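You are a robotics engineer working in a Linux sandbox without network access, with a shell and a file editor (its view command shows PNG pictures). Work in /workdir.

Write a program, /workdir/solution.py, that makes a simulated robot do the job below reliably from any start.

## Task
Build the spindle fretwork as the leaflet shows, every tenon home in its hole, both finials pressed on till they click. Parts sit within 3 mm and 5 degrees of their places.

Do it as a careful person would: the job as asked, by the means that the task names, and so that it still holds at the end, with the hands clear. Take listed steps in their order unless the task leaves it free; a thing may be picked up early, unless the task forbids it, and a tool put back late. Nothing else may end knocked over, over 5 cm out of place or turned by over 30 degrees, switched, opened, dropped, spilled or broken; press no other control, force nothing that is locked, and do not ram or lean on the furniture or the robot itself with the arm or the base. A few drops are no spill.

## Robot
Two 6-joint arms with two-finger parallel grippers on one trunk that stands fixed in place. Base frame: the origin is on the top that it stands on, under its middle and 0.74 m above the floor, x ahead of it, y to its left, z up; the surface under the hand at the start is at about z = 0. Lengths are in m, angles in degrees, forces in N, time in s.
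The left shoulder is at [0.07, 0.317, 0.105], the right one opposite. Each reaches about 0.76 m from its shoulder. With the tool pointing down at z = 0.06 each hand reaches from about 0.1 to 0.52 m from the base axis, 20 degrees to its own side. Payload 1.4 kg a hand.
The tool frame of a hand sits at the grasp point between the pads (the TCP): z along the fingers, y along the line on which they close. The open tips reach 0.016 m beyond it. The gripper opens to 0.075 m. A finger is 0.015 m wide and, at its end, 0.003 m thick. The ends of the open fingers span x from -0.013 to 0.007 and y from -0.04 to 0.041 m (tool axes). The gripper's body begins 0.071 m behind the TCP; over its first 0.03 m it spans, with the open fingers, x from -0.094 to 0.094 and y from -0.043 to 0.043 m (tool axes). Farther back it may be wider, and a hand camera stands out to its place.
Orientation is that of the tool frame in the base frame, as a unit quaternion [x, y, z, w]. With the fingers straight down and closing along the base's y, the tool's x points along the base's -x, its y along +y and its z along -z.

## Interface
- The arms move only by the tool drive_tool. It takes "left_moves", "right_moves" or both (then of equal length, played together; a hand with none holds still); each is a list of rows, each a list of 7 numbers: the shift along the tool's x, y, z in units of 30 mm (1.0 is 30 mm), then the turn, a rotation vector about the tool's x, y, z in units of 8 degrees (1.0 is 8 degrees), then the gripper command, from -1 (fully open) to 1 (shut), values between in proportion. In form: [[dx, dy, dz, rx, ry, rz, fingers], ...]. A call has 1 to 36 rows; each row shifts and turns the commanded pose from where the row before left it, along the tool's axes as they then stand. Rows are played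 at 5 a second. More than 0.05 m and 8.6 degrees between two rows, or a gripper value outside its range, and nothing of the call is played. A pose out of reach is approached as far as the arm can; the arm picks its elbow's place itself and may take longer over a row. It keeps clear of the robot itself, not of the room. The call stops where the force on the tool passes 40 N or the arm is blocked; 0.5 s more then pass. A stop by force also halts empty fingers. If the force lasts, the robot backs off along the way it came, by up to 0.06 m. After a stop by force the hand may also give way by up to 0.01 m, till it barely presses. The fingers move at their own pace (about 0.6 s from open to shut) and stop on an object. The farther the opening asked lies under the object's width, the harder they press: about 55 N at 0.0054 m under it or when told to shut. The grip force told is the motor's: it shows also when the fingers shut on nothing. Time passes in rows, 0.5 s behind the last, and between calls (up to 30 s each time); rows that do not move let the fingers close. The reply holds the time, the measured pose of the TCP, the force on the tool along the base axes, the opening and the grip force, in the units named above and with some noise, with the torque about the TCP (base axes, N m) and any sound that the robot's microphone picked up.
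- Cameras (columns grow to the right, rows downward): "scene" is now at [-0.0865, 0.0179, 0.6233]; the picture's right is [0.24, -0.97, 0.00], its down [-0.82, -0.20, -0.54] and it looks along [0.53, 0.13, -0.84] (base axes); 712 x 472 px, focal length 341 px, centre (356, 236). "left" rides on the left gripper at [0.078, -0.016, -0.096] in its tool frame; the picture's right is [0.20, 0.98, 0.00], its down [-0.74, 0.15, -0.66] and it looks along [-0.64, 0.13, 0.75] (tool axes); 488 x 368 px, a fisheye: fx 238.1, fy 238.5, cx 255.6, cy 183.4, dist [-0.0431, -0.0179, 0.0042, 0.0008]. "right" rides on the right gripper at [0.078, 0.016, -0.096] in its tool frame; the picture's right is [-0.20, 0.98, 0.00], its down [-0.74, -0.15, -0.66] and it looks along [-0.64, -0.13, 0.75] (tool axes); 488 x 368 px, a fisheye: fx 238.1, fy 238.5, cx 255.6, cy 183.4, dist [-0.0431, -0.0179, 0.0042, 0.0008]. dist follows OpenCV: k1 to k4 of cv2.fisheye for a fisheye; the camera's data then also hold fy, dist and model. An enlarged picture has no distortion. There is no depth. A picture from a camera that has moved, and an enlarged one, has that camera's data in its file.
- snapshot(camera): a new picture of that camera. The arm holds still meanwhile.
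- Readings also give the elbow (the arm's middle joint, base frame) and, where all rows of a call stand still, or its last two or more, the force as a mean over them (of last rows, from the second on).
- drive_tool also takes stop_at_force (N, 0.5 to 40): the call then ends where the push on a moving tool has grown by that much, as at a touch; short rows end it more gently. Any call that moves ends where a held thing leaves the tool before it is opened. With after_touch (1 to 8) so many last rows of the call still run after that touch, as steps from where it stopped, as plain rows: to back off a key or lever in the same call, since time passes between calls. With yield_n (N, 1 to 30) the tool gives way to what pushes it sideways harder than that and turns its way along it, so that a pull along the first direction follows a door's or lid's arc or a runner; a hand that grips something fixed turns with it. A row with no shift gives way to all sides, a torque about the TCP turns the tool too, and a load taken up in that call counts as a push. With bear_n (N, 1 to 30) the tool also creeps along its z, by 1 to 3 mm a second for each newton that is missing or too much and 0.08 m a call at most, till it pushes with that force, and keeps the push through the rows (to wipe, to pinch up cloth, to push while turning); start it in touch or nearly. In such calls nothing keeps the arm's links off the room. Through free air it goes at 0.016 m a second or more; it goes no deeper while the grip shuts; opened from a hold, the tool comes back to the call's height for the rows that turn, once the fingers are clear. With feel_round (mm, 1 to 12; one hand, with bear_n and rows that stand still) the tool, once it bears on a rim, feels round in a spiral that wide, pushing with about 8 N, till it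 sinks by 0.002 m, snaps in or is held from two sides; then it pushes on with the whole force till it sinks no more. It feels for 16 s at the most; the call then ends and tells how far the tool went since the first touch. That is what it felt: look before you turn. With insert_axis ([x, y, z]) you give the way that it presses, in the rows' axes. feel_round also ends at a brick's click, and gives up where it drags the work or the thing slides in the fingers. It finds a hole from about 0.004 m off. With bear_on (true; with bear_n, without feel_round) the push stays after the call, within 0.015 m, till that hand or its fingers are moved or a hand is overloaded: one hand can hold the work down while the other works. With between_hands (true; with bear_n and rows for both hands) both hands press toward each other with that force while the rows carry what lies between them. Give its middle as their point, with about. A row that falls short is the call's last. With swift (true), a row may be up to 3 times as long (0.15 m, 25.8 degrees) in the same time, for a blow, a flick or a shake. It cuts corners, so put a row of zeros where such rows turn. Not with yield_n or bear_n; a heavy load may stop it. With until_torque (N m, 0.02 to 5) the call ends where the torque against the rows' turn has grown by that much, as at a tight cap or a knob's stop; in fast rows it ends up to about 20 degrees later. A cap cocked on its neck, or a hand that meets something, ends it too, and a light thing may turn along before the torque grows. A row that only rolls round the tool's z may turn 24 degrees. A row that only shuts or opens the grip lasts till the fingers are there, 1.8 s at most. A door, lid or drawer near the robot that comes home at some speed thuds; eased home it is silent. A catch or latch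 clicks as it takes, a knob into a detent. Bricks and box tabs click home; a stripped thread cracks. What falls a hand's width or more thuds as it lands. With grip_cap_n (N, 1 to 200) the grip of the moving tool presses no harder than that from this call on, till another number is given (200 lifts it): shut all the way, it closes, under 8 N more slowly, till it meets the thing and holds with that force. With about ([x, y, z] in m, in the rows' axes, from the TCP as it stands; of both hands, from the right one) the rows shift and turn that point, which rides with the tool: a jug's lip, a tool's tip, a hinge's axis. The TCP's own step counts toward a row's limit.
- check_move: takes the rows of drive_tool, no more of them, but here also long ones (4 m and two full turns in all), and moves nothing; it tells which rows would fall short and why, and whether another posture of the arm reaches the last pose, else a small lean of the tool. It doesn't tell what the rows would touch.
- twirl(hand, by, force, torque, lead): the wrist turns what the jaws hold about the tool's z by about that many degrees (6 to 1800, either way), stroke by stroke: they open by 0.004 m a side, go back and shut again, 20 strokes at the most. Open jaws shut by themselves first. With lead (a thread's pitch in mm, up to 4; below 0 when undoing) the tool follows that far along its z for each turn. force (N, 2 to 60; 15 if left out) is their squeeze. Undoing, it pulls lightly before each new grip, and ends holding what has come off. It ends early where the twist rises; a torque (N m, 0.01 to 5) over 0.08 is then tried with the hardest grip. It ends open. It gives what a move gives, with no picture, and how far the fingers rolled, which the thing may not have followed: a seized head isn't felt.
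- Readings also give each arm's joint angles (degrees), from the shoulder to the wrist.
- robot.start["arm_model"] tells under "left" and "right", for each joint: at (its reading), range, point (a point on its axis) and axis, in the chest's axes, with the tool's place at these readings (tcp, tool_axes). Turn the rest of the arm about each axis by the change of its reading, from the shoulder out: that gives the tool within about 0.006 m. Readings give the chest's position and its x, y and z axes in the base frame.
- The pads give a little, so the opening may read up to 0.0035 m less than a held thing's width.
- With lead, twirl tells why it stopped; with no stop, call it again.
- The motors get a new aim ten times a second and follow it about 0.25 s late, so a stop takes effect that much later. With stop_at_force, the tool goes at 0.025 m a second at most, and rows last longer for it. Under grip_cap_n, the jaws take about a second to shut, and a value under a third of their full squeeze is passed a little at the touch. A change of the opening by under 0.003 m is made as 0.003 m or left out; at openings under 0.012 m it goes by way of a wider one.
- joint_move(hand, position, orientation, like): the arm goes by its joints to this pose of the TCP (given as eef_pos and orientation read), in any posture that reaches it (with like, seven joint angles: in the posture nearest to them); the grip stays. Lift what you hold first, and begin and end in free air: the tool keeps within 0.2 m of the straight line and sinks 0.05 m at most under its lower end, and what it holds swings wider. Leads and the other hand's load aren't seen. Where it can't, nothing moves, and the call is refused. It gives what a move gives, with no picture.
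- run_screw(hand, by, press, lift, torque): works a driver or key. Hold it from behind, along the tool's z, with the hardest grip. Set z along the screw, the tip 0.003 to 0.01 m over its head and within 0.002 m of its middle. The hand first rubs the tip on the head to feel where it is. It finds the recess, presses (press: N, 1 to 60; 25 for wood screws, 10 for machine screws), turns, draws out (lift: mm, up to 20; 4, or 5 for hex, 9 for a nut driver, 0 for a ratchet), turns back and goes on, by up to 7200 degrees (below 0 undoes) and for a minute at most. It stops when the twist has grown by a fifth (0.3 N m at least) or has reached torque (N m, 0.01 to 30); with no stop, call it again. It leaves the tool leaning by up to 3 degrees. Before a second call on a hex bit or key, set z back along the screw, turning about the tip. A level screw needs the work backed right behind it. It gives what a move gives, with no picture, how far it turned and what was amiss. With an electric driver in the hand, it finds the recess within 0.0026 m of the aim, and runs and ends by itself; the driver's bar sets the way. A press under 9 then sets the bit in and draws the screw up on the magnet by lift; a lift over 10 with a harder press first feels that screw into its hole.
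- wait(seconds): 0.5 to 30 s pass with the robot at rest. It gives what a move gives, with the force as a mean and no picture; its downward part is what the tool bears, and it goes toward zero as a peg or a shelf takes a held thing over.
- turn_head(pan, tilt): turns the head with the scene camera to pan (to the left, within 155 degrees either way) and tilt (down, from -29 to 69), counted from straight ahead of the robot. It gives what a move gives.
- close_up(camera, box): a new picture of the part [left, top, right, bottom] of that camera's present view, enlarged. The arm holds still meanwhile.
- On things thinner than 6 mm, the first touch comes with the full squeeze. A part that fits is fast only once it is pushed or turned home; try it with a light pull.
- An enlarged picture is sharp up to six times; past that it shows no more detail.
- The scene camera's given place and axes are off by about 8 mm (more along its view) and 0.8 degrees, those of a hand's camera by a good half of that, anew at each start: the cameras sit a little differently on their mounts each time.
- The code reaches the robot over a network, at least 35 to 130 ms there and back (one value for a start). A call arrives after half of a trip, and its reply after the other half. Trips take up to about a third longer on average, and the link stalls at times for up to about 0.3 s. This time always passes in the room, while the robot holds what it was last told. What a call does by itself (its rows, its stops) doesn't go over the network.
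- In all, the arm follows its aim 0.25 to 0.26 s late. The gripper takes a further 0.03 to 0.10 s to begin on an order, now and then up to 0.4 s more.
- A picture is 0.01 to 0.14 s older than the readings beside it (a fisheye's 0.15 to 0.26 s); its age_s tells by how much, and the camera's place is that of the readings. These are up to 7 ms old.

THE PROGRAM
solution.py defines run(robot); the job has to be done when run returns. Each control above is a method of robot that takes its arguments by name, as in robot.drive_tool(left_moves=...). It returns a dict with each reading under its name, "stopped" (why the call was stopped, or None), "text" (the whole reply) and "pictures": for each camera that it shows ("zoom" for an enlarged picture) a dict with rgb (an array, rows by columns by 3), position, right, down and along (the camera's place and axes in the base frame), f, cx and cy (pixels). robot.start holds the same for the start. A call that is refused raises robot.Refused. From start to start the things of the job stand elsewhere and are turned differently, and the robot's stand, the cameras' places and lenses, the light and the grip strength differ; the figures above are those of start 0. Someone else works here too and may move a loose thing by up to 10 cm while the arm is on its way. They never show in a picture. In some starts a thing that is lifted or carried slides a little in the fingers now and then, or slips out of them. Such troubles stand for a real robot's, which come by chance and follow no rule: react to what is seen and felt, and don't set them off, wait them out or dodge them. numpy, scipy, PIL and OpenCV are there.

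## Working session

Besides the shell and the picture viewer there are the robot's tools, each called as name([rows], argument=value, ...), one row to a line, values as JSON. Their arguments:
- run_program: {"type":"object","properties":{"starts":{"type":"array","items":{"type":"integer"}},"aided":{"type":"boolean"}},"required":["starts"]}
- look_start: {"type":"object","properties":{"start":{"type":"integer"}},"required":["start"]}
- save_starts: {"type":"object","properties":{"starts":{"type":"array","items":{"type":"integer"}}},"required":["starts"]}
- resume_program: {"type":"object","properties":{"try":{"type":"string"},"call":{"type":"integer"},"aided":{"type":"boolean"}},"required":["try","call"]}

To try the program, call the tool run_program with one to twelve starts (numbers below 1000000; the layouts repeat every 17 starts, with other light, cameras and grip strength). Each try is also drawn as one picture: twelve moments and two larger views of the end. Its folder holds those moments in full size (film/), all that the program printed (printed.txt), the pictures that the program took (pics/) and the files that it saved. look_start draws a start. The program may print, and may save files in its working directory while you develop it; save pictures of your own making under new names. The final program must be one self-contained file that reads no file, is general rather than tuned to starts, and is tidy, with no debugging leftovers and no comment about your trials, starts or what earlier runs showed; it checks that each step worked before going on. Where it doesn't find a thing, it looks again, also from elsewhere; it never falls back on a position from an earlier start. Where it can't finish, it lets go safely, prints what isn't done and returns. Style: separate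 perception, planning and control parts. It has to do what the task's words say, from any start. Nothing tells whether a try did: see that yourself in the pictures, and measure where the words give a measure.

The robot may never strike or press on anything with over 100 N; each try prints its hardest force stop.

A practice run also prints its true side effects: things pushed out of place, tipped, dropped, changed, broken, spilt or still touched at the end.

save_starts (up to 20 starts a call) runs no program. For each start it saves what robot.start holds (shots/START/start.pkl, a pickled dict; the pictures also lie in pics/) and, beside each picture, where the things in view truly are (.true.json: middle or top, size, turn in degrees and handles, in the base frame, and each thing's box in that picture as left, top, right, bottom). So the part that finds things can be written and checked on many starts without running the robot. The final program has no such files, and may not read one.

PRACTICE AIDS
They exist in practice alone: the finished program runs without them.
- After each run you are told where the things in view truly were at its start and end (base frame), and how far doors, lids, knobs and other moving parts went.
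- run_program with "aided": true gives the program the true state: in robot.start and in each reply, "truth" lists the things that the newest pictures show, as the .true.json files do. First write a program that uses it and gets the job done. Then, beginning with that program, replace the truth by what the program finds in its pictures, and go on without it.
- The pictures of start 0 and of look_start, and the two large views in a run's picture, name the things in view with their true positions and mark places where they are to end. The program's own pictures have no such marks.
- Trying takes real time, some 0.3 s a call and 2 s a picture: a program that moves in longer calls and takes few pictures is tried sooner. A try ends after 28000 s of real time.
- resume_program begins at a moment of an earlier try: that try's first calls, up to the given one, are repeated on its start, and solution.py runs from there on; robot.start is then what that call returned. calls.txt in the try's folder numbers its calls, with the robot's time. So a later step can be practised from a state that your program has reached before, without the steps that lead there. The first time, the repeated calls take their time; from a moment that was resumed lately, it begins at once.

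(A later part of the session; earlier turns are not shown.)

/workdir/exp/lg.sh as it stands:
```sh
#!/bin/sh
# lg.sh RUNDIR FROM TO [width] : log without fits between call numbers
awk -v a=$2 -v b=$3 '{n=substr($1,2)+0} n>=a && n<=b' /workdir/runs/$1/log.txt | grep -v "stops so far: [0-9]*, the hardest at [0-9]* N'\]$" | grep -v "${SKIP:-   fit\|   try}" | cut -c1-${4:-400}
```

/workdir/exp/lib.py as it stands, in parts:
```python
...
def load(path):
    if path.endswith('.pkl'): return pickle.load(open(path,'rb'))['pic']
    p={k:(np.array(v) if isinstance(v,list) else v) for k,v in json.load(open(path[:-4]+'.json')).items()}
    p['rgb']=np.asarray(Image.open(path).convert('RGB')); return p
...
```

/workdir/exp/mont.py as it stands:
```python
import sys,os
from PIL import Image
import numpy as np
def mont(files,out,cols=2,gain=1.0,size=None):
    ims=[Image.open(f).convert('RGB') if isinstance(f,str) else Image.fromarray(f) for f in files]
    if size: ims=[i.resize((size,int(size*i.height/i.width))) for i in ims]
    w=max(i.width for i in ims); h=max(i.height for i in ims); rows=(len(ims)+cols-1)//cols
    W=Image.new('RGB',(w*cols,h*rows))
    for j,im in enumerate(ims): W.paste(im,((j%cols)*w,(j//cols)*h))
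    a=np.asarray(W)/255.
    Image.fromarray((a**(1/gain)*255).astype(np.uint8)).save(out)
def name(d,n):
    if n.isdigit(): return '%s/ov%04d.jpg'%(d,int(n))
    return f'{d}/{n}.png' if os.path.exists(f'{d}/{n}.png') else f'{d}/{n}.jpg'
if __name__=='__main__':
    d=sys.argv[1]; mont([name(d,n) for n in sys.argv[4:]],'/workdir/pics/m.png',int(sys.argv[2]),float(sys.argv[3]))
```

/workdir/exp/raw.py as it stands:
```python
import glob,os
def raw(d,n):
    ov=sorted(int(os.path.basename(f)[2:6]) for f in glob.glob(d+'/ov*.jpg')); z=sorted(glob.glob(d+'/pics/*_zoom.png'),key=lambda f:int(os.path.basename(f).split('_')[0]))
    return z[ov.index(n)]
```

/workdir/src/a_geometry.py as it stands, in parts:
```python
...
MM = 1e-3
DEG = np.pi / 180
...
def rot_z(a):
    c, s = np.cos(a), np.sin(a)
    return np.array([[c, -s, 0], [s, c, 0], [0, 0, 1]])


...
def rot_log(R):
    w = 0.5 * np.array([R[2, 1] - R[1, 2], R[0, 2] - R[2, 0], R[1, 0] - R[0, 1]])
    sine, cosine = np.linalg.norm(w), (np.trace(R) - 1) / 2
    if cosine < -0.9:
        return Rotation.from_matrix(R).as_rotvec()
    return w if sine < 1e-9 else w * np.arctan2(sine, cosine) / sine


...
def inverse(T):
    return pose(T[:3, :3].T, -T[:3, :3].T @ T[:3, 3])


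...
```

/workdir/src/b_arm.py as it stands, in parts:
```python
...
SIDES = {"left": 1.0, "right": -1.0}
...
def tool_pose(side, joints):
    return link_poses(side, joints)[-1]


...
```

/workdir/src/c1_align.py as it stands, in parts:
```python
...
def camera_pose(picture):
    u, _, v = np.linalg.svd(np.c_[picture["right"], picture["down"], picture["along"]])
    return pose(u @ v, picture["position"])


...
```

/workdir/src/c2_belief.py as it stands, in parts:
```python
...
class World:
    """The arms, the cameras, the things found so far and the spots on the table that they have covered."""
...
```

```bash
cd /workdir; cat > exp/j1.py <<'E'
from lib import *
np.set_printoptions(precision=2,suppress=True,linewidth=200)
for s in (3,4,9,15):
    R=pickle.load(open(f'/workdir/runs/023_start{s}/rec.pkl','rb'))['joints']
    for side in SIDES:
        J=[r for r in R if r[1]==side and r[2] is not None]
        free=[r for r in J if 'reaim' not in r[7] and r[5]>0]
        if len(free)<10: continue
        E=np.array([r[3]-r[2] for r in free])/DEG
        # direction of last motion
        prev={id(b):a for a,b in zip(J,J[1:])}
        D=np.array([np.sign(r[2]-prev[id(r)][2]) if id(r) in prev else np.zeros(6) for r in free])
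        M=np.array([np.abs(r[2]-prev[id(r)][2]) if id(r) in prev else np.zeros(6) for r in free])/DEG
        print(s,side,len(free))
        for k in range(6):
            big=M[:,k]>2.5
            up=E[big&(D[:,k]>0),k]; dn=E[big&(D[:,k]<0),k]
            print('   J%d up %.2f±%.2f dn %.2f±%.2f  all %.2f..%.2f'%(k+1,np.median(up),up.std(),np.median(dn),dn.std(),*np.percentile(E[:,k],[3,97])))
E
cd exp; cat lib.py; OMP_NUM_THREADS=1 python3 j1.py 2>/dev/null
```

```text
import glob,pickle,json,sys,numpy as np
sys.path.insert(0,'/workdir/exp')
from mont import mont
from PIL import Image
np.set_printoptions(precision=4,suppress=True,linewidth=170)
exec(compile(''.join(open(f).read() for f in sorted(glob.glob('/workdir/src/[a-z]*.py'))),'/workdir/solution.py','exec'),globals())
def load(path):
    if path.endswith('.pkl'): return pickle.load(open(path,'rb'))['pic']
    p={k:(np.array(v) if isinstance(v,list) else v) for k,v in json.load(open(path[:-4]+'.json')).items()}
    p['rgb']=np.asarray(Image.open(path).convert('RGB')); return p
def canvas(view): return ((np.clip(view.rgb,0,255)/255.)**0.75*255).astype(np.uint8).copy()
def paint(img,view,shape,T,screens=(),col=None):
    t=Trace(view,shape,T,screens)
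    for q,k in zip(t.pixels,t.kinds): cv2.circle(img,tuple(np.round(q*16).astype(int)),12,col or [(0,255,0),(0,200,255),(255,255,0)][k],-1,cv2.LINE_AA,4)
    return img
3 left 182
   J1 up -0.11±2.58 dn -0.26±1.38  all -3.13..5.44
   J2 up -0.17±3.71 dn 0.02±2.75  all -7.04..0.39
   J3 up -0.39±3.37 dn -0.24±12.53  all -11.71..4.25
   J4 up -0.23±6.16 dn 0.17±2.83  all -9.92..0.75
   J5 up 0.06±3.59 dn 0.34±4.63  all -0.56..15.63
   J6 up -0.45±3.13 dn -0.38±2.20  all -6.07..0.39
4 left 177
   J1 up 0.38±0.36 dn 0.19±0.31  all -0.08..1.07
   J2 up -0.33±0.42 dn -0.09±0.47  all -1.11..0.36
   J3 up -0.13±0.36 dn 0.12±0.50  all -0.56..0.64
   J4 up 0.02±0.38 dn 0.32±0.32  all -0.31..0.98
   J5 up 0.03±0.20 dn 0.42±0.33  all -0.25..0.68
   J6 up 0.18±0.30 dn 0.27±0.44  all -0.33..0.96
4 right 53
   J1 up -0.11±0.16 dn 0.17±0.16  all -0.30..0.23
   J2 up -0.15±0.24 dn 0.02±0.11  all -0.38..0.23
   J3 up -0.15±0.21 dn -0.02±0.41  all -0.57..0.51
   J4 up -0.03±0.15 dn 0.17±0.30  all -0.34..0.77
   J5 up -0.19±0.18 dn 0.12±0.19  all -0.41..0.35
   J6 up -0.37±0.08 dn 0.08±0.18  all -0.47..0.28
9 left 143
   J1 up -0.04±0.48 dn 0.13±0.30  all -0.27..0.63
   J2 up -0.02±0.38 dn 0.06±0.23  all -0.33..0.72
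   J3 up 0.05±0.40 dn 0.13±0.49  all -0.65..0.86
   J4 up -0.55±0.38 dn -0.21±0.45  all -1.06..0.41
   J5 up 0.05±0.19 dn 0.09±0.28  all -0.30..0.46
   J6 up -0.11±0.34 dn 0.14±0.40  all -0.35..0.79
15 left 164
   J1 up -0.33±0.39 dn -0.13±0.21  all -0.91..0.29
   J2 up 0.04±0.45 dn 0.24±0.37  all -0.46..1.05
   J3 up -0.21±0.62 dn -0.26±0.78  all -2.79..0.32
   J4 up -0.11±0.56 dn 0.15±0.48  all -0.38..1.69
   J5 up -0.34±0.30 dn -0.09±0.42  all -0.95..0.35
   J6 up -0.30±0.33 dn -0.13±0.30  all -0.85..0.32
```

```bash
cd /workdir; for s in 022_start0 023_start3 023_start4 023_start15; do echo "== $s"; grep -v "   fit\|   try" runs/$s/log.txt | grep -A14 "put .* top rail" | grep -v "stops so" | cut -c1-700 | head -14; done
```

```text
== 022_start0
#428 put left top rail tilt32 w40 merit -2.0 at [459.3 183.   18.8] -> [306.3 211.9 154. ]
#430   over seat [-151.1   -0.4   38.6  148.9    1.5   37. ] lean 0.3 doubt 2.5
#436   over seat [-148.5   -0.5   34.3  151.5    1.    33.6] lean 0.2 doubt 0.8
#439   over seat [-149.6   -1.    34.4  150.4    0.1   34. ] lean 0.1 doubt 0.7
#445   over seat [-149.7   -0.7   35.5  150.3    1.1   33. ] lean 0.5 doubt 0.7
#451   push end 26.0 firm inf most 7 -> 23.3 | 31.8:-1N(-1,1;0) 28.3:-0N(0,-0;0) 24.6:-1N(0,1;0) 23.3:-1N(0,-1;0)
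#458   push end 0.0 firm 4 most 22 -> 0.8 | 20.4:-0N(-0,-0;0) 17.6:-0N(0,0;0) 12.7:-0N(-0,-0;0) 3.9:-1N(0,0;0) -0.2:3N(0,1;0) 0.4:-1N(0,1;0)
#461   judge scene top rail True h 0.9 home True clicked False TRUE [311. 214. 163.] tilt 0
#461 == advance finial 1 t=765
#461 pick left finial tilt80 w24 merit -4.3 at [392.2 109.9  12. ]
#470 picked gap 22.1 off [ 1.1 -0.1 -0.3] axis 0.7
#470 == advance finial 1 t=781
#470 put left finial tilt80 w24 merit -2.0 at [392.9 108.6  22.9] -> [310.2  61.2 171.7]
#472   over seat [ 1.3  1.8 18.5] lean 0.3 doubt 0.5
== 023_start3
#512 put left top rail tilt20 w40 merit -1.8 at [396.8 249.2  17.8] -> [261.4 279.5 154. ]
#514   over seat [-153.3   -1.1   39.9  146.7   -2.1   39.3] lean 0.1 doubt 2.5
#518   over seat [-150.    -0.5   33.4  150.    -0.1   33.4] lean 0.2 doubt 0.9
== 023_start4
#498 put left top rail tilt32 w40 merit -2.5 at [399.3 223.2  18.6] -> [311.1 191.  154. ]
#500   over seat [-151.1    2.2   37.9  148.9    0.3   36.5] lean 0.5 doubt 2.3
#506   over seat [-149.7    0.5   34.   150.3    0.6   33.3] lean 0.2 doubt 0.9
#512   push end 26.0 firm inf most 7 -> 23.3 | 32.1:-1N(-1,-0;0) 29.5:-1N(0,-0;0) 25.2:-0N(0,-1;0) 23.3:-0N(0,-0;0)
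#523   push end 0.0 firm 4 most 22 -> 1.2 | 22.0:-1N(1,-0;0) 21.4:-3N(1,0;0) 20.7:-1N(0,0;0) 19.0:-1N(1,1;0) 15.9:-1N(1,-1;0) 12.1:-0N(-1,0;0) 6.8:-1N(-1,-1;0) 0.4:3N(1,2;0) -0.1:5N(1,-1;0) 0.4:-2N(1,0;0)
#526   judge scene top rail True h 0.9 home True clicked False TRUE [312. 192. 163.] tilt 0
#526 == advance finial 1 t=876
#526 pick left finial tilt90 w41 merit -3.2 at [219.8 312.4  12. ]
#537 picked gap 40.3 off [ 0.8 -0.2 -0.6] axis 0.2
#537 put left finial tilt90 w41 merit -1.1 at [220.4 312.8  24.9] -> [130.  140.5  12. ]
#540   over seat [-20.3   0.7  -0. ] lean 0.4 doubt 2.9
#546   push end 8.0 firm inf most 7 -> 5.7 | 18.1:1N(-1,0;0) 14.0:0N(-0,0;0) 8.3:0N(-1,-0;0) 7.6:1N(0,0;0) 5.7:0N(0,1;0)
#550   push end 0.0 firm 4 most 6 -> 2.3 | 3.4:-0N(0,-1;0) 0.4:8N(-0,-0;0) 0.6:4N(-1,-1;0)
#552 == advance finial 1 t=932
== 023_start15
#435 put left top rail tilt20 w40 merit -2.0 at [461.7 199.4  19.4] -> [287.7 195.7 154. ]
#437   over seat [-149.7    0.9   39.1  150.3    0.4   36.9] lean 0.4 doubt 2.5
#442   over seat [-150.1    0.8   34.3  149.9    0.5   33.8] lean 0.2 doubt 0.8
#445   over seat [-150.     0.9   34.1  150.     0.5   33.8] lean 0.2 doubt 0.4
#453   push end 26.0 firm inf most 7 -> 23.9 | 32.6:-1N(1,0;0) 31.0:-3N(2,-0;0) 29.1:-1N(-2,-0;0) 25.8:-1N(-0,-0;0) 25.2:-1N(-0,0;0) 23.9:-1N(1,0;0)
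#502   push end 0.0 firm 4 most 22 -> 2.0 | 22.2:-1N(-0,-0;0) 18.4:-0N(-0,0;0) 14.0:1N(-0,0;0) 12.7:14N(2,-3;1) 12.4:7N(-1,-4;1) 11.9:3N(-2,-3;1) 11.7:6N(-1,-1;1) 11.2:6N(-2,-2;0) 10.9:4N(-2,-1;0) 10.9:4N(-1,-0;0) 10.3:8N(-1,1;0) 10.3:12N(-0,-0;0) 10.0:18N(-2,0;0) 10.1:18N(-3,-1;1) 9.9:18N(-3,-1;1) 10.4:18N(-4,-2;1) 10.6:20N(-4,-2;1) 10.6:20N(-4,-2;1) 10.3:20N(-3,-1;1) 10.4:18N(-4,-2;1) 10.4:18N(-4,-2;1) 10.4:19N(-4,-2;1) 10.5:19N(-4,-2;1) 10.6:19N(-4,-2;1) 10.6:19N(-4,-2;1) 10.6:19N(-4,-2;1) 10.6:14N(-4,-2;1) 10.6:15N(-4,-2;1) 10.6:14N(-4,-2;1) 10.7:19N(-4,-1;1) 10.5:14N(-4,-1;1) 10.8:15N(-4,-1;1) 10.6:14N(-4,-2;1) 10.5:15N(-4,-3;1) 11.1:17N(-3,-1;1) 10.8:14N(-4,-2;1) 7.5:1N(-4,2;2) 6.9:1N(
#505   judge scene top rail True h 1.0 home True clicked False TRUE [280. 193. 163.] tilt 0
#505 == advance finial 1 t=796
#505 pick left finial tilt90 w41 merit -3.3 at [422.  466.3  12. ]
#517 picked gap 40.2 off [-0.7  0.3  0.6] axis 0.6
#517 put left finial tilt90 w41 merit -1.4 at [421.8 467.1  23.1] -> [130.  140.5  12. ]
#520   over seat [-19.2  -2.2   0.3] lean 0.6 doubt 3.1
#523 !! ['stopped in row 7 (left hand): the held thing left the tool; the commanded pose is now the measured one']
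#523 TROUBLE in reaim the left arm was stopped: stopped in row 7 (left hand): the held thing left the tool; the commanded pose is now the measured one
```

```bash
cd /workdir; sh exp/lg.sh 023_start4 610 706 330 | tail -42; cat > exp/j2.py <<'E'
from lib import *
np.set_printoptions(precision=2,suppress=True,linewidth=200,floatmode='fixed',sign=' ')
s,a,b=map(int,sys.argv[1:4])
R=pickle.load(open(f'/workdir/runs/023_start{s}/rec.pkl','rb'))['joints']
for p,r in zip(R,R[1:]):
    if a<=r[0]<=b and p[1]==r[1]:
        print(r[0],r[7][0][:6],'dc',(r[2]-p[2])/DEG,'da',(r[3]-p[3])/DEG,'%.0fN'%r[4],r[5])
print(r[3]/DEG)
E
cd exp; OMP_NUM_THREADS=1 python3 j2.py 4 655 704
```

```text
#616 cal right off [-0.4  0.5  0.2  1.4 -1.1 -1.9] [0.4 0.4 0.9 0.7 0.2 0.3] mount [-1.3  2.9  2.4  0.2  0.1  0.1] [0.5 0.6 0.6]
#616 pick right finial tilt-70 w24 merit -2.5 at [464.7   7.3  12. ]
#626 picked gap 22.6 off [ 0.7 -0.1 -0.9] axis 1.7
#626 put right finial tilt-70 w24 merit -1.4 at [465.5   7.9  23.7] -> [115.5 -75.5  12. ]
#629   over seat [-19.3   3.2  -0.1] lean 0.1 doubt 3.5
#635   push end 8.0 firm inf most 7 -> 5.6 | 17.4:-0N(-1,-0;0) 13.8:1N(1,0;0) 7.8:1N(-0,-1;0) 6.7:0N(0,-0;0) 5.6:0N(0,-0;0)
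#639   push end 0.0 firm 4 most 6 -> 1.4 | 3.4:1N(-0,-0;0) 0.4:5N(0,0;0) 0.6:1N(0,0;0)
#641 == advance finial 7 t=1095
#641 pick right finial tilt80 w24 merit -3.9 at [129.7 -88.6  12.9]
#652 picked gap 22.3 off [-0.7  0.1 -1. ] axis 0.3
#652 == advance finial 7 t=1113
#652 put right finial tilt80 w24 merit -2.5 at [129.8 -85.6  24.8] -> [322.  342.3 172. ]
#655   over seat [-1.6 -5.9 18.1] lean 0.6 doubt 0.7
#660   over seat [ 2.9  0.6 15.3] lean 0.6 doubt 0.7
#665   over seat [ 2.1 -1.6 18. ] lean 0.3 doubt 0.6
#670   over seat [ 0.9 -2.7 15.7] lean 0.6 doubt 0.6
#675   over seat [ 0.9 -3.7 16.3] lean 0.3 doubt 0.7
#680   over seat [ 1.5 -0.7 16.5] lean 0.3 doubt 0.7
#693   push end 8.0 firm inf most 7 -> 11.0 | 12.0:1N(0,0;0) 11.9:2N(-0,1;1) 11.7:-0N(0,0;0) 11.7:2N(-0,0;0) 11.9:1N(1,-0;0) 11.3:1N(-0,0;0) 11.1:2N(0,0;0) 11.3:1N(-0,0;0) 11.1:2N(0,0;0) 11.1:3N(-0,1;0) 11.0:2N(1,1;0) 12.5:1N(2,2;1)
#695   over seat [ 0.4 -0.3 14.5] lean 1.0 doubt 0.7
#700   over seat [ 1.1 -1.7 15.6] lean 0.2 doubt 0.6
#705 TROUBLE in sight_held the finial is not in the fingers as it should be
#705 == recover
#706 TROUBLE in travel_to no free way for the right arm
#706 == recover
#706 TROUBLE in travel_to no free way for the right arm
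#706 == recover
#706 TROUBLE in travel_to no free way for the right arm
656 glide dc [ 0.82  0.09 -0.02  0.27  1.20 -0.23] da [ 0.89  0.33 -0.29  0.50  1.36 -0.16] 1N 1
657 glide dc [-0.18  0.33 -0.78  0.32 -0.21 -0.10] da [-0.15  0.24 -0.79  0.30 -0.02 -0.09] -0N 1
658 glide dc [-0.04  0.09  0.04 -0.00 -0.19 -0.01] da [ 0.05  0.12  0.27 -0.14  0.15  0.09] -1N 1
659 glide dc [-0.09 -0.03 -0.23  0.13 -0.34 -0.10] da [-0.15 -0.03 -0.28  0.25 -0.67  0.01] -0N 1
661 glide dc [-0.01 -1.07  2.29 -1.85  0.45 -0.05] da [ 0.08 -0.87  2.16 -1.39  0.51 -0.23] 1N 1
662 glide dc [-0.19  0.37 -0.82 -0.08 -0.18  0.13] da [-0.16 -0.02 -0.28 -0.67 -0.09  0.08] -1N 1
663 glide dc [-0.04  0.40 -0.54  0.58 -0.10  0.06] da [ 0.00  0.31 -0.28  0.06  0.01 -0.13] -2N 1
664 glide dc [-0.04  0.09 -0.25  0.51 -0.12  0.19] da [-0.07  0.27 -0.86  0.86 -0.09  0.18] -0N 1
666 glide dc [ 0.09 -0.89  2.32 -1.76  0.05 -0.09] da [ 0.03 -0.61  1.98 -0.84 -0.03 -0.02] 1N 1
667 glide dc [-0.04  0.23 -0.61 -0.45 -0.01 -0.02] da [-0.02 -0.04 -0.22 -1.03 -0.00 -0.03] 0N 1
668 glide dc [-0.03  0.28 -0.39  0.56 -0.02  0.01] da [-0.02  0.13 -0.16  0.08  0.06 -0.06] -0N 1
669 glide dc [-0.01  0.15 -0.22  0.48 -0.08  0.07] da [-0.09  0.27 -0.70  1.09 -0.41  0.15] 0N 1
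671 glide dc [ 0.31 -0.72  1.68 -1.51  0.50  0.03] da [ 0.17 -0.29  1.43 -1.25  0.06  0.03] 0N 1
672 glide dc [ 0.02  0.05 -0.48  0.06  0.36 -0.05] da [ 0.02 -0.34  0.20 -0.36  0.44  0.05] -0N 1
673 glide dc [-0.01  0.40 -0.69  0.42 -0.10 -0.10] da [ 0.04  0.08 -0.37 -0.07  0.05 -0.05] 0N 1
674 glide dc [-0.05  0.33 -0.32  0.48 -0.15 -0.04] da [-0.08  0.50 -0.93  0.97 -0.08 -0.21] 1N 1
676 glide dc [ 0.31 -0.68  1.46 -1.01  0.23  0.21] da [ 0.39 -0.41  1.50 -0.50  0.37  0.08] 1N 1
677 glide dc [-0.22  0.25 -0.95 -0.08 -0.31  0.19] da [-0.25  0.04 -0.92 -0.50 -0.24  0.06] 1N 1
678 glide dc [ 0.03  0.22 -0.04  0.41 -0.09  0.13] da [ 0.12  0.02  0.41  0.00  0.06  0.12] 1N 1
679 glide dc [-0.10  0.21 -0.45  0.40 -0.15  0.01] da [-0.06  0.33 -0.95  0.95 -0.01  0.12] -0N 1
681 push dc [ 0.00  0.00  0.00  0.00  0.00  0.00] da [ 0.00  0.00  0.00  0.00  0.00  0.00] -1N 0
682 reaim dc [-0.12 -0.08  1.07 -1.35 -0.16 -0.11] da [-0.25  0.00  1.32 -1.65 -0.61  0.11] 1N 4
683 reaim dc [ 0.13  0.02  0.87 -0.93  0.42 -0.21] da [ 0.23  0.05  0.73 -1.57  0.56 -0.23] 2N 3
684 reaim dc [-0.11 -0.08 -0.29  1.12 -0.17  0.02] da [-0.19 -0.07 -0.43  1.14 -0.39  0.04] -0N 3
685 reaim dc [ 0.07 -0.00  0.18 -0.08  0.20 -0.01] da [ 0.07 -0.06  0.50 -0.84  0.15  0.02] 2N 1
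686 reaim dc [-0.01  0.06 -0.31  0.74  0.04 -0.03] da [-0.09 -0.04 -0.25  0.58 -0.05  0.00] 1N 2
687 reaim dc [ 0.08  0.10 -0.09  0.20  0.09 -0.02] da [ 0.14  0.15 -0.30  0.33  0.20  0.05] 1N 1
688 reaim dc [-0.07 -0.04  0.32 -0.26 -0.12 -0.07] da [-0.08 -0.08  0.36 -0.46 -0.14 -0.04] 2N 1
689 reaim dc [ 0.01  0.05  0.00  0.16  0.01 -0.03] da [ 0.04 -0.01 -0.12  0.21  0.05 -0.13] 1N 1
690 reaim dc [-0.03  0.05  0.08 -0.01 -0.04  0.10] da [-0.05  0.03  0.02 -0.05 -0.05 -0.01] 2N 1
691 reaim dc [ 0.02  0.03  0.12 -0.03  0.01  0.11] da [ 0.04  0.01  0.30 -0.65 -0.07  0.05] 3N 1
692 reaim dc [-0.02  0.02 -0.18  0.62  0.07  0.05] da [-0.02  0.11 -0.29  0.30  0.23 -0.00] 2N 2
693 reaim dc [-0.10  0.00  0.05 -2.81 -0.48  0.05] da [-0.07  0.25 -0.10 -0.84 -0.02  0.28] 1N 6
694 glide dc [ 0.04 -0.44 -1.68  3.14 -0.16 -0.22] da [-0.02 -0.52 -1.47  3.80 -0.40 -0.20] -1N 1
696 glide dc [ 0.14 -0.56  1.56 -1.99  0.51 -0.03] da [ 0.12 -0.33  1.11 -1.26  0.25 -0.02] 0N 1
697 glide dc [-0.12  0.31 -0.44 -0.44  0.03 -0.08] da [-0.11  0.05 -0.10 -0.85  0.09 -0.15] -1N 1
698 glide dc [-0.02  0.26 -0.33  0.40 -0.06  0.08] da [-0.00  0.32 -0.51  0.26 -0.05  0.05] -1N 1
699 glide dc [-0.02 -0.06  0.19  0.13 -0.02  0.03] da [ 0.03 -0.07  0.49 -0.36  0.07  0.05] 1N 1
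701 glide dc [ 0.13 -0.42  0.48  0.09  0.10  0.07] da [ 0.05 -0.32  0.52  0.25 -0.05 -0.07] -1N 1
702 glide dc [-0.04  0.45 -1.04  0.29  0.01  0.09] da [-0.00  0.36 -1.46  0.58  0.05  0.02] -1N 1
703 glide dc [-0.04  0.10  0.43 -0.31 -0.06  0.07] da [-0.04  0.21  0.43 -0.30  0.07 -0.05] 1N 1
704 glide dc [-0.01 -0.12  0.01 -0.01 -0.14  0.12] da [ 0.00 -0.09  0.24 -0.04 -0.20  0.26] 0N 1
[68.73 44.72 56.17 -4.39  3.16  3.77]
```

```bash
cd /workdir; cat > exp/j3.py <<'E'
from lib import *
np.set_printoptions(precision=1,suppress=True,linewidth=200,floatmode='fixed',sign=' ')
s,a,b=map(int,sys.argv[1:4])
R=pickle.load(open(f'/workdir/runs/023_start{s}/rec.pkl','rb'))['joints']
T0=None
for p,r in zip(R,R[1:]):
    if a<=r[0]<=b and p[1]==r[1] and r[8] is not None:
        side=r[1]; G=tool_pose(side,r[8]); A=tool_pose(side,r[3]); C=tool_pose(side,r[2])
        if T0 is None: T0=G
        F=rot_z(r[3][0]).T
        f=lambda T:np.r_[F@(T[:3,3]-T0[:3,3])/MM,F@rot_log(T[:3,:3]@T0[:3,:3].T)/DEG]
        print(r[0],r[7][0][:6],'goal',f(G),'cmd',f(C),'act',f(A))
E
cd exp; OMP_NUM_THREADS=1 python3 j3.py 4 656 680; grep "^#6[5-8]\|^#70[0-9]" ../runs/023_start4/log.txt | grep "   fit" | cut -c1-100 | head -60; sed -n '660,664p' ../runs/023_start4/calls.txt | cut -c1-300
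```

```text
656 glide goal [ 0.0  0.0  0.0  0.0  0.0  0.0] cmd [-1.7  1.6 -2.5 -0.2  0.2 -0.1] act [-1.3  1.6 -1.5  0.1  0.1 -0.0]
657 glide goal [-0.0 -0.1 -0.1  0.0 -0.0  0.0] cmd [-0.4 -0.1 -1.2 -0.2  0.1 -0.1] act [-0.2 -0.2  1.1 -0.0 -0.1 -0.1]
658 glide goal [-0.0 -0.1 -0.2  0.0 -0.0  0.0] cmd [-0.3 -0.0 -2.4 -0.2  0.2  0.1] act [-0.1  0.0 -2.0  0.1  0.1 -0.3]
659 glide goal [-0.0 -0.1 -0.2  0.0 -0.0  0.0] cmd [-0.2 -0.1 -0.6 -0.3  0.1  0.3] act [-0.1  0.1 -0.3  0.2  0.0  0.3]
661 glide goal [-1.0 -2.2  0.5 -0.0 -0.6 -0.2] cmd [-3.0 -1.5  0.0 -0.4 -0.6 -0.1] act [-2.9 -0.5 -2.7 -0.1 -0.0 -0.1]
662 glide goal [-0.9 -2.2  0.2  0.0 -0.6 -0.2] cmd [-1.0 -3.2  2.9 -0.2 -1.1 -0.1] act [-1.7 -2.1  2.6 -0.1 -1.0 -0.2]
663 glide goal [-0.9 -2.2  0.2  0.0 -0.6 -0.2] cmd [-0.3 -3.4  0.5 -0.1 -0.7 -0.1] act [-0.8 -2.2  1.1 -0.2 -0.9 -0.2]
664 glide goal [-0.9 -2.2  0.2  0.0 -0.6 -0.2] cmd [-0.4 -3.4 -0.5  0.1 -0.3 -0.0] act [-0.2 -2.6  1.7  0.0 -0.7 -0.2]
666 glide goal [-1.2 -2.8  0.1 -0.1 -1.0 -0.2] cmd [-3.0 -2.6 -2.5 -0.0 -0.7  0.0] act [-3.0 -2.2 -4.4 -0.0 -0.1 -0.1]
667 glide goal [-1.1 -2.7 -0.1 -0.0 -1.0 -0.2] cmd [-1.1 -3.1  1.8 -0.1 -1.5 -0.0] act [-1.5 -2.4  2.1 -0.0 -1.4 -0.2]
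668 glide goal [-1.1 -2.7 -0.1 -0.0 -1.0 -0.2] cmd [-0.8 -3.4 -0.5 -0.0 -1.0 -0.0] act [-1.1 -2.8  1.6 -0.1 -1.4 -0.2]
669 glide goal [-1.1 -2.7 -0.1 -0.0 -1.0 -0.2] cmd [-0.8 -3.3 -2.2  0.0 -0.6  0.0] act [-1.0 -2.6 -0.1  0.1 -0.7  0.1]
671 glide goal [-1.3 -1.5 -0.3  0.0 -1.2 -0.2] cmd [-2.6 -1.0 -1.9 -0.0 -1.2 -0.2] act [-1.9 -0.7 -3.7  0.1 -0.8  0.2]
672 glide goal [-1.2 -1.5 -0.4  0.0 -1.2 -0.1] cmd [-2.0 -1.8  1.4 -0.1 -1.6 -0.5] act [-2.4 -1.6  0.1  0.1 -1.3 -0.2]
673 glide goal [-1.2 -1.5 -0.4  0.0 -1.2 -0.1] cmd [-0.8 -1.7  0.8 -0.2 -1.4 -0.4] act [-1.7 -1.3  2.6  0.1 -1.7 -0.2]
674 glide goal [-1.2 -1.5 -0.5  0.0 -1.2 -0.1] cmd [-0.3 -2.0 -2.3 -0.2 -0.9 -0.3] act [-0.7 -2.2  0.7 -0.1 -1.1 -0.2]
676 glide goal [-1.0  0.0  0.5  0.1 -1.3 -0.1] cmd [-2.4  1.3 -2.5 -0.0 -1.2 -0.2] act [-3.0  1.5 -5.1 -0.1 -0.6 -0.2]
677 glide goal [-0.9 -0.1  0.4  0.1 -1.4 -0.1] cmd [-0.4 -0.3  2.9  0.2 -2.0 -0.2] act [-0.9 -0.8  4.2 -0.0 -1.9 -0.2]
678 glide goal [-0.9 -0.1  0.3  0.1 -1.4 -0.1] cmd [-0.5  0.4 -1.0  0.3 -1.4 -0.1] act [-1.4  0.6  0.5  0.1 -1.5 -0.2]
679 glide goal [-0.9 -0.1  0.3  0.1 -1.4 -0.1] cmd [ 0.1 -0.3 -1.3  0.4 -1.2 -0.0] act [-0.7  0.0  0.9  0.2 -1.2 -0.2]
#65    fit l bottom rail q0.98 n70 s1 d0.7/0.3 
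#67    fit l rack q0.96 n88 s2 d2.6/0.2 
#67    fit l spindle q0.84 n94 s3 d0.5/0.4 
#67    fit l post q0.92 n250 s4 d1.1/0.0 
#652    fit r finial q0.77 n217 s1 d1.4/0.3 
#655    fit r finial q0.63 n46 s1 d0.4/0.4 
#655    fit r post q0.89 n55 s7 d4.7/0.2 
#655    fit r top rail q0.38 n116 s2 d0.7/0.3 NO
#655    fit r low dowel q0.92 n59 s13 d2.7/0.5 
#660    fit r finial q0.93 n33 s3 d0.3/0.7 
#660    fit r post q0.92 n64 s13 d2.8/0.2 
#660    fit r top rail q0.40 n111 s13 d2.5/0.6 NO
#660    fit r low dowel q0.93 n61 s1 d0.2/0.2 
#665    fit r finial q0.85 n35 s1 d0.1/0.3 
#665    fit r post q0.92 n79 s2 d0.8/0.3 
#665    fit r top rail q0.39 n111 s8 d1.8/0.3 NO
#665    fit r low dowel q0.93 n59 s0 d0.3/0.1 
#670    fit r finial q0.90 n25 s1 d0.3/0.3 
#670    fit r post q0.89 n84 s3 d1.3/0.1 
#670    fit r top rail q0.39 n111 s8 d1.8/0.4 NO
#670    fit r low dowel q0.90 n65 s0 d0.3/0.1 
#675    fit r finial q0.89 n31 s1 d0.2/0.3 
#675    fit r post q0.88 n61 s6 d1.9/0.1 
#675    fit r top rail q0.39 n111 s11 d2.3/0.5 NO
#675    fit r low dowel q0.91 n66 s0 d0.2/0.1 
#680    fit r finial q0.94 n33 s1 d0.1/0.3 
#680    fit r post q0.90 n61 s2 d1.0/0.1 
#680    fit r top rail q0.40 n111 s11 d2.4/0.4 NO
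#680    fit r low dowel q0.93 n62 s0 d0.1/0.0 
#700    fit r finial q0.90 n25 s1 d0.3/0.2 
#700    fit r post q0.88 n86 s1 d0.7/0.1 
#700    fit r top rail q0.34 n111 s19 d2.0/0.4 NO
#700    fit r low dowel q0.89 n65 s0 d0.3/0.1 
660 1127.2 s close_up
661 1128.6 s drive_tool
662 1129.6 s drive_tool
663 1130.6 s drive_tool
664 1131.6 s drive_tool
```

```bash
cd /workdir; cat > exp/j4.py <<'E'
from lib import *
from raw import raw
np.set_printoptions(precision=2,suppress=True,linewidth=200,floatmode='fixed',sign=' ')
s=int(sys.argv[1]); d=f'/workdir/runs/023_start{s}'
R={r[0]:r for r in pickle.load(open(d+'/rec.pkl','rb'))['joints']}
start=pickle.load(open(f'/workdir/shots/{s}/start.pkl','rb')); w=World(start)
print(start['right_orientation'],start['right_eef_pos'],{k:v for k,v in start['pictures']['right'].items() if k!='rgb'})
for f in sorted(glob.glob(d+'/ov*.jpg')):
    n=int(f[-8:-4])
    if n-1 in R:
        r=R[n-1]; j=json.load(open(raw(d,n)[:-4]+'.json')); C=camera_pose(j); A=tool_pose(r[1],r[3])
        X=C@inverse(w.cameras[r[1]].told)
        if np.linalg.norm(X[:3,3]-A[:3,3])<.02: print(n,r[1],r[7][:2],rot_z(r[3][0]).T@(X[:3,3]-A[:3,3])/MM,rot_z(r[3][0]).T@rot_log(X[:3,:3]@A[:3,:3].T)/DEG,j.get('age_s'))
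E
cd exp; OMP_NUM_THREADS=1 python3 j4.py 4 | (head -1; tail -n +2 | awk 'NR%4==0 || /right/') | cut -c1-700
```

```text
[0.001, 1.0, 0.001, 0.002] [0.399, -0.2979, 0.1308] {'position': array([ 0.32, -0.28,  0.23]), 'right': array([ 0.21,  0.98,  0.00]), 'down': array([ 0.74, -0.16,  0.66]), 'along': array([ 0.65, -0.13, -0.75]), 'f': 238.1, 'cx': 255.6, 'cy': 183.4, 'fy': 238.5, 'dist': array([-0.04, -0.02,  0.00,  0.00]), 'model': 'fisheye', 'age_s': 0.221}
616 right ['follow', 'travel_to'] [ 1.34 -1.88  0.24] [ 0.02  0.03  0.03] 0.213
619 right ['follow', 'travel_to'] [ 1.35 -0.09  0.08] [ 0.08 -0.08 -0.00] 0.24
621 right ['glide', 'pick'] [ 1.39 -0.49 -0.03] [-0.04  0.09 -0.06] 0.232
626 right ['glide', 'withdraw'] [ 1.39 -0.26  0.41] [ 0.02  0.01  0.10] 0.217
629 right ['follow', 'travel_to'] [ 2.58 -0.64 -0.05] [-0.01 -0.04 -0.04] 0.222
643 right ['follow', 'travel_to'] [ 0.09  1.05 -0.32] [-0.04  0.05 -0.03] 0.21
645 right ['glide', 'pick'] [ 0.13  1.08  0.02] [ 0.03  0.01 -0.05] 0.213
652 right ['glide', 'withdraw'] [ 0.10  1.06 -0.07] [-0.03  0.01 -0.06] 0.21
655 right ['follow', 'travel_to'] [ 1.84 -1.17  0.01] [-0.02  0.09 -0.07] 0.219
660 right ['glide', 'settle'] [ 1.90 -0.95  0.07] [-0.05  0.03 -0.01] 0.23
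665 right ['glide', 'settle'] [ 1.68 -1.07  0.40] [ 0.04  0.03 -0.06] 0.221
670 right ['glide', 'settle'] [ 1.52 -1.18 -0.58] [-0.05  0.07 -0.05] 0.226
675 right ['glide', 'settle'] [ 1.76 -0.92  0.03] [ 0.06  0.04  0.01] 0.221
680 right ['glide', 'settle'] [ 1.78 -1.23  0.13] [ 0.00 -0.03  0.01] 0.226
695 right ['glide', 'put'] [ 1.89 -1.12  0.03] [-0.06 -0.03  0.07] 0.216
700 right ['glide', 'settle'] [ 1.87 -1.07  0.35] [-0.05  0.01  0.02] 0.228
705 right ['glide', 'settle'] [ 1.95 -1.05 -0.12] [ 0.04 -0.01 -0.09] 0.226
```

```bash
cd /workdir; cat > exp/j4.py <<'E'
from lib import *
from raw import raw
np.set_printoptions(precision=2,suppress=True,linewidth=200,floatmode='fixed',sign=' ')
for s in (4,15,9):
  d=f'/workdir/runs/023_start{s}'
  R={r[0]:r for r in pickle.load(open(d+'/rec.pkl','rb'))['joints']}
  start=pickle.load(open(f'/workdir/shots/{s}/start.pkl','rb')); w=World(start); D={'left':[],'right':[]}
  for f in sorted(glob.glob(d+'/ov*.jpg')):
    n=int(f[-8:-4])
    if n-1 in R:
        r=R[n-1]; j=json.load(open(raw(d,n)[:-4]+'.json')); C=camera_pose(j); A=tool_pose(r[1],r[3])
        X=C@inverse(w.cameras[r[1]].told)
        if np.linalg.norm(X[:3,3]-A[:3,3])<.02: D[r[1]].append((A,C,X,r[3]))
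  for side,L in D.items():
    if len(L)<4: continue
    E=np.array([(X[:3,3]-A[:3,3])/MM for A,C,X,q in L]); print(s,side,len(L),'base-frame diff mean',E.mean(0),'sd',E.std(0),'max',np.abs(E).max(0))
    # model: C.p = A.p + A.R m + b
    M=np.concatenate([np.c_[A[:3,:3],np.eye(3)] for A,C,X,q in L]); y=np.concatenate([C[:3,3]-A[:3,3] for A,C,X,q in L])/MM
    x=np.linalg.lstsq(M,y,rcond=None)[0]; print('    mount',x[:3],'told',w.cameras[side].told[:3,3]/MM,'bias',x[3:],'resid',(M@x-y).reshape(-1,3).std(0))
print(j)
E
cd exp; OMP_NUM_THREADS=1 python3 j4.py | cut -c1-500
```

```text
4 left 98 base-frame diff mean [-0.36  0.19  0.22] sd [ 0.31  0.27  0.19] max [ 1.09  1.16  0.74]
    mount [ 78.24 -16.21 -96.39] told [ 78.52 -15.56 -96.30] bias [-0.44  0.52 -0.14] resid [ 0.15  0.18  0.19]
4 right 22 base-frame diff mean [ 1.24  1.05  0.04] sd [ 0.86  0.43  0.25] max [ 2.24  2.22  0.59]
    mount [ 78.19  16.27 -96.54] told [ 77.95  17.54 -96.98] bias [ 0.38  1.38  0.49] resid [ 0.19  0.20  0.26]
15 left 94 base-frame diff mean [-0.41 -0.01  0.29] sd [ 0.28  0.22  0.17] max [ 1.09  0.64  0.64]
    mount [ 78.30 -16.22 -96.28] told [ 78.55 -15.93 -96.15] bias [-0.46  0.23  0.02] resid [ 0.16  0.17  0.17]
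9 left 81 base-frame diff mean [ 0.07  0.08 -0.12] sd [ 0.19  0.24  0.15] max [ 0.61  0.65  0.47]
    mount [ 78.29 -16.26 -96.34] told [ 78.02 -15.94 -96.26] bias [ 0.39  0.28 -0.01] resid [ 0.15  0.19  0.18]
9 right 6 base-frame diff mean [ 0.20 -0.37 -0.44] sd [ 0.17  0.28  0.32] max [ 0.41  0.74  0.79]
    mount [ 77.96  16.50 -96.26] told [ 77.19  15.88 -96.76] bias [ 1.00 -0.63  0.38] resid [ 0.25  0.07  0.25]
{'position': [0.2773, 0.0303, 0.2815], 'right': [-0.7269, 0.656, 0.2032], 'down': [0.1454, -0.1422, 0.9791], 'along': [0.6712, 0.7413, 0.008], 'f': 224.0, 'cx': 249.0, 'cy': 363.6, 'age_s': 0.254}
```

```bash
cd /workdir; python3 exp/mont.py runs/023_start4 3 1.2 652 655 680 700 705 643; sh exp/lg.sh 023_start4 552 600 500
```

```text
#552 == advance finial 1 t=932
#552 pick left finial tilt80 w24 merit -3.9 at [129.7 119.5  11.9]
#562 picked gap 22.6 off [ 0.2 -0.1 -0.3] axis 0.5
#562 == advance finial 1 t=946
#562 put left finial tilt80 w24 merit -2.3 at [129.6 121.   23.7] -> [302.1  40.5 171.8]
#564   over seat [ 1.   2.2 19. ] lean 0.2 doubt 0.5
#569   over seat [ 1.5  0.2 17.2] lean 0.5 doubt 0.4
#572   over seat [-0.2  0.3 15.7] lean 0.2 doubt 0.4
#576   push end 8.0 firm inf most 7 -> 6.5 | 13.8:1N(1,-0;0) 10.1:1N(-0,0;0) 6.5:0N(1,0;0)
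#581   push end 3.5 firm 4 most 22 -> 1.3 | 5.2:1N(-1,-1;0) 3.7:-1N(-1,0;0) 2.6:1N(0,1;0) 1.3:1N(1,-0;0)
#584   judge left finial None h 1.3 home False clicked False TRUE [303.  42. 194.] tilt 0
#585   judge scene finial True h 1.3 home False clicked False TRUE [303.  42. 194.] tilt 0
#585 == advance finial 1 t=979
#585 press left finial tilt20 w24 merit -3.8 at [302.1  40.5 193.6]
#587   judge left finial True h 1.8 home False clicked False TRUE [303.  42. 194.] tilt 0
#597 !! ['heard: snap']
#598   push end 0.0 firm 26 most 26 -> 1.6 | 1.4:8N(0,-1;1) 1.0:9N(0,-0;0) 0.8:10N(0,0;0) -0.3:8N(-1,0;0) 0.7:2N(-1,-0;0)
```

View /workdir/pics/m.png

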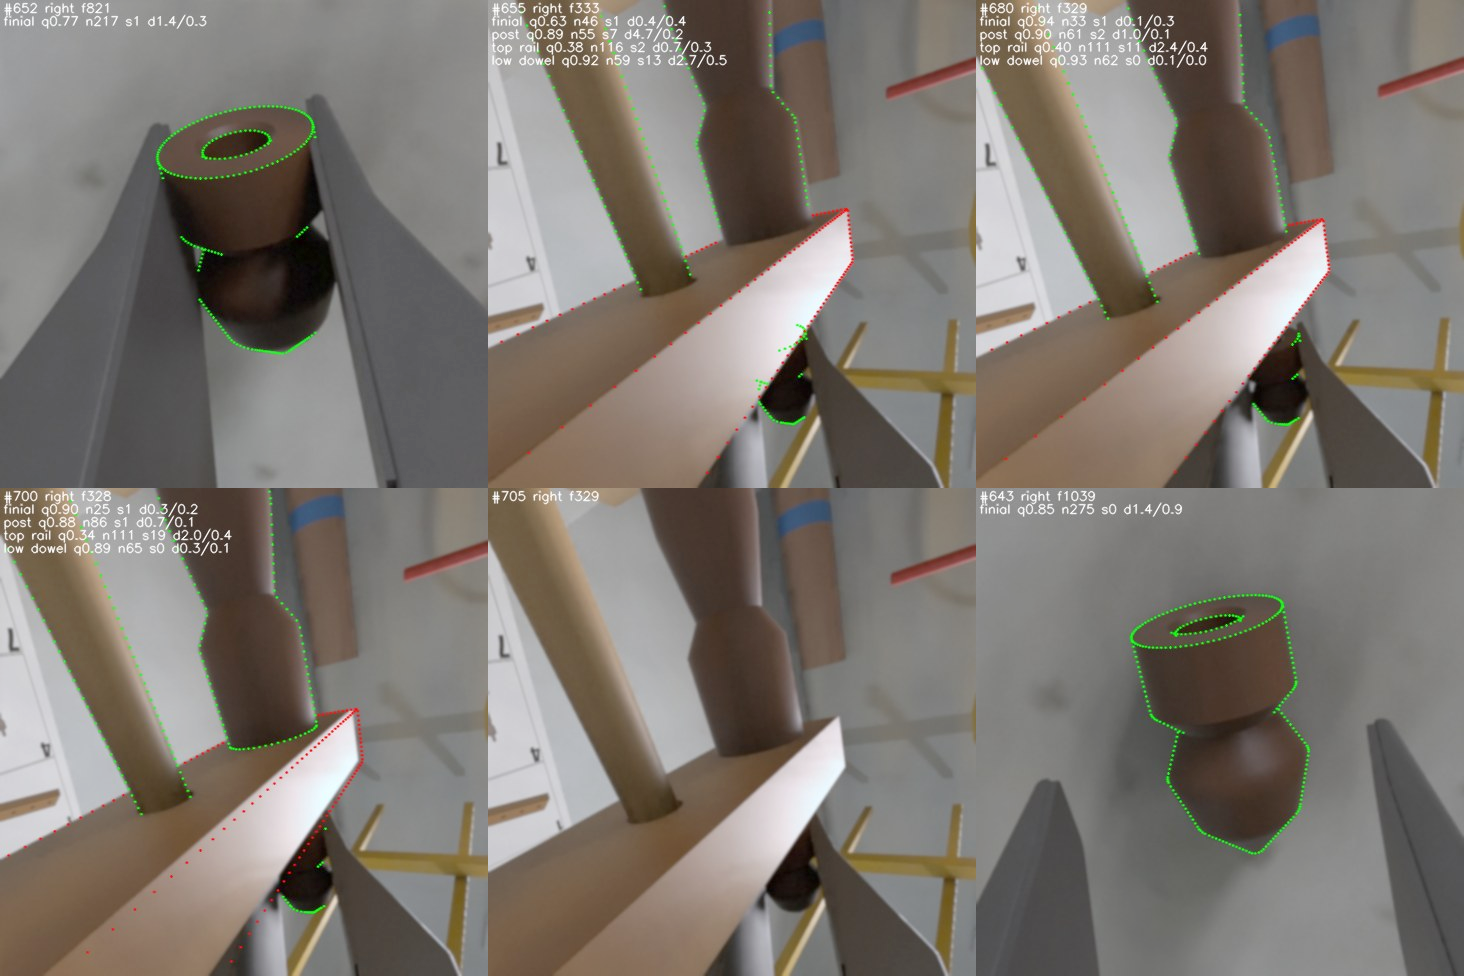

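```bash
cd /workdir
cat exp/t8.py | head -30; sh exp/lg.sh 023_start9 395 474 260 | head -40; cd exp; OMP_NUM_THREADS=1 python3 - <<'E'
from lib import *
for s in (4,9):
    R=pickle.load(open(f'/workdir/runs/023_start{s}/rec.pkl','rb'))['joints']
    print([(r[0],r[1],(r[3]/DEG).round(1).tolist()) for r in R[-2:]])
E
```

```text
from t7 import *
def G(point,depth,tilt,width,roll):
    g=Grip(point,depth,tilt,width,0); g.tool=pose(rot_y(np.pi-tilt*DEG)@rot_z(roll*DEG),np.array(point)*MM)@pose(p=-depth*MM*UP); return g
f=lambda p:'%5.0f'%p.merit if p else '    .'
for k in map(int,sys.argv[1:]):
    w,J=built(k); w0,_=make_world(k)
    for t in w0.all_on(TABLE): w0.ground+=list(t.outline()[:,:2])
    print('layout',k)
    for ww,name in ((w,'built'),(w0,'early')):
      for part in ww.all_of('finial'):
        row=''
        for a in ww.arms.values():
            side=[plan_taking(ww,a,part,part.pose(),G((0,0,7),6.5,t,24,0)) for t in (45,60,75,90,105,120,135,-45,-60,-75,-90,-105,-120,-135)]
            ends=[plan_taking(ww,a,part,part.pose(),G((0,0,20.5),6.5,90,41,r)) for r in (90,-90)]
            skew=[plan_taking(ww,a,part,part.pose(),G((0,0,12),6.5,t,30,r)) for r in (20,-20) for t in (70,90,110,-70,-90,-110)]
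            row+=' %s side%s ends%s skew%s |'%(a.side[0],f(best_plan(side)),f(best_plan(ends)),f(best_plan(skew)))
        print('  ',name,part.middle()[:2]/MM,row)
#461 learn right
#474 cal right off [-0.3  1.  -0.1  4.6  2.  -0.8] [0.4 0.4 0.9 0.7 0.3 0.3] mount [ 2.5 -2.   1.5 -0.1  0.3  0.2] [0.5 0.6 0.6]
#474 TROUBLE in seek no ball is to be found
#474 == recover
#474 TROUBLE in travel_to no free way for the right arm
#474 == recover
#474 TROUBLE in travel_to no free way for the right arm
#474 == recover
#474 TROUBLE in travel_to no free way for the right arm
#474 TROUBLE in travel_to no free way for the right arm
[(704, 'right', [68.8, 44.9, 61.4, -9.6, 3.2, 3.7]), (706, 'right', [68.7, 44.7, 56.2, -4.4, 3.2, 3.8])]
[(471, 'right', [74.8, 23.5, 50.3, 58.6, 14.3, 18.4]), (473, 'right', [53.6, 28.4, 44.7, 56.6, -3.2, 0.9])]
```

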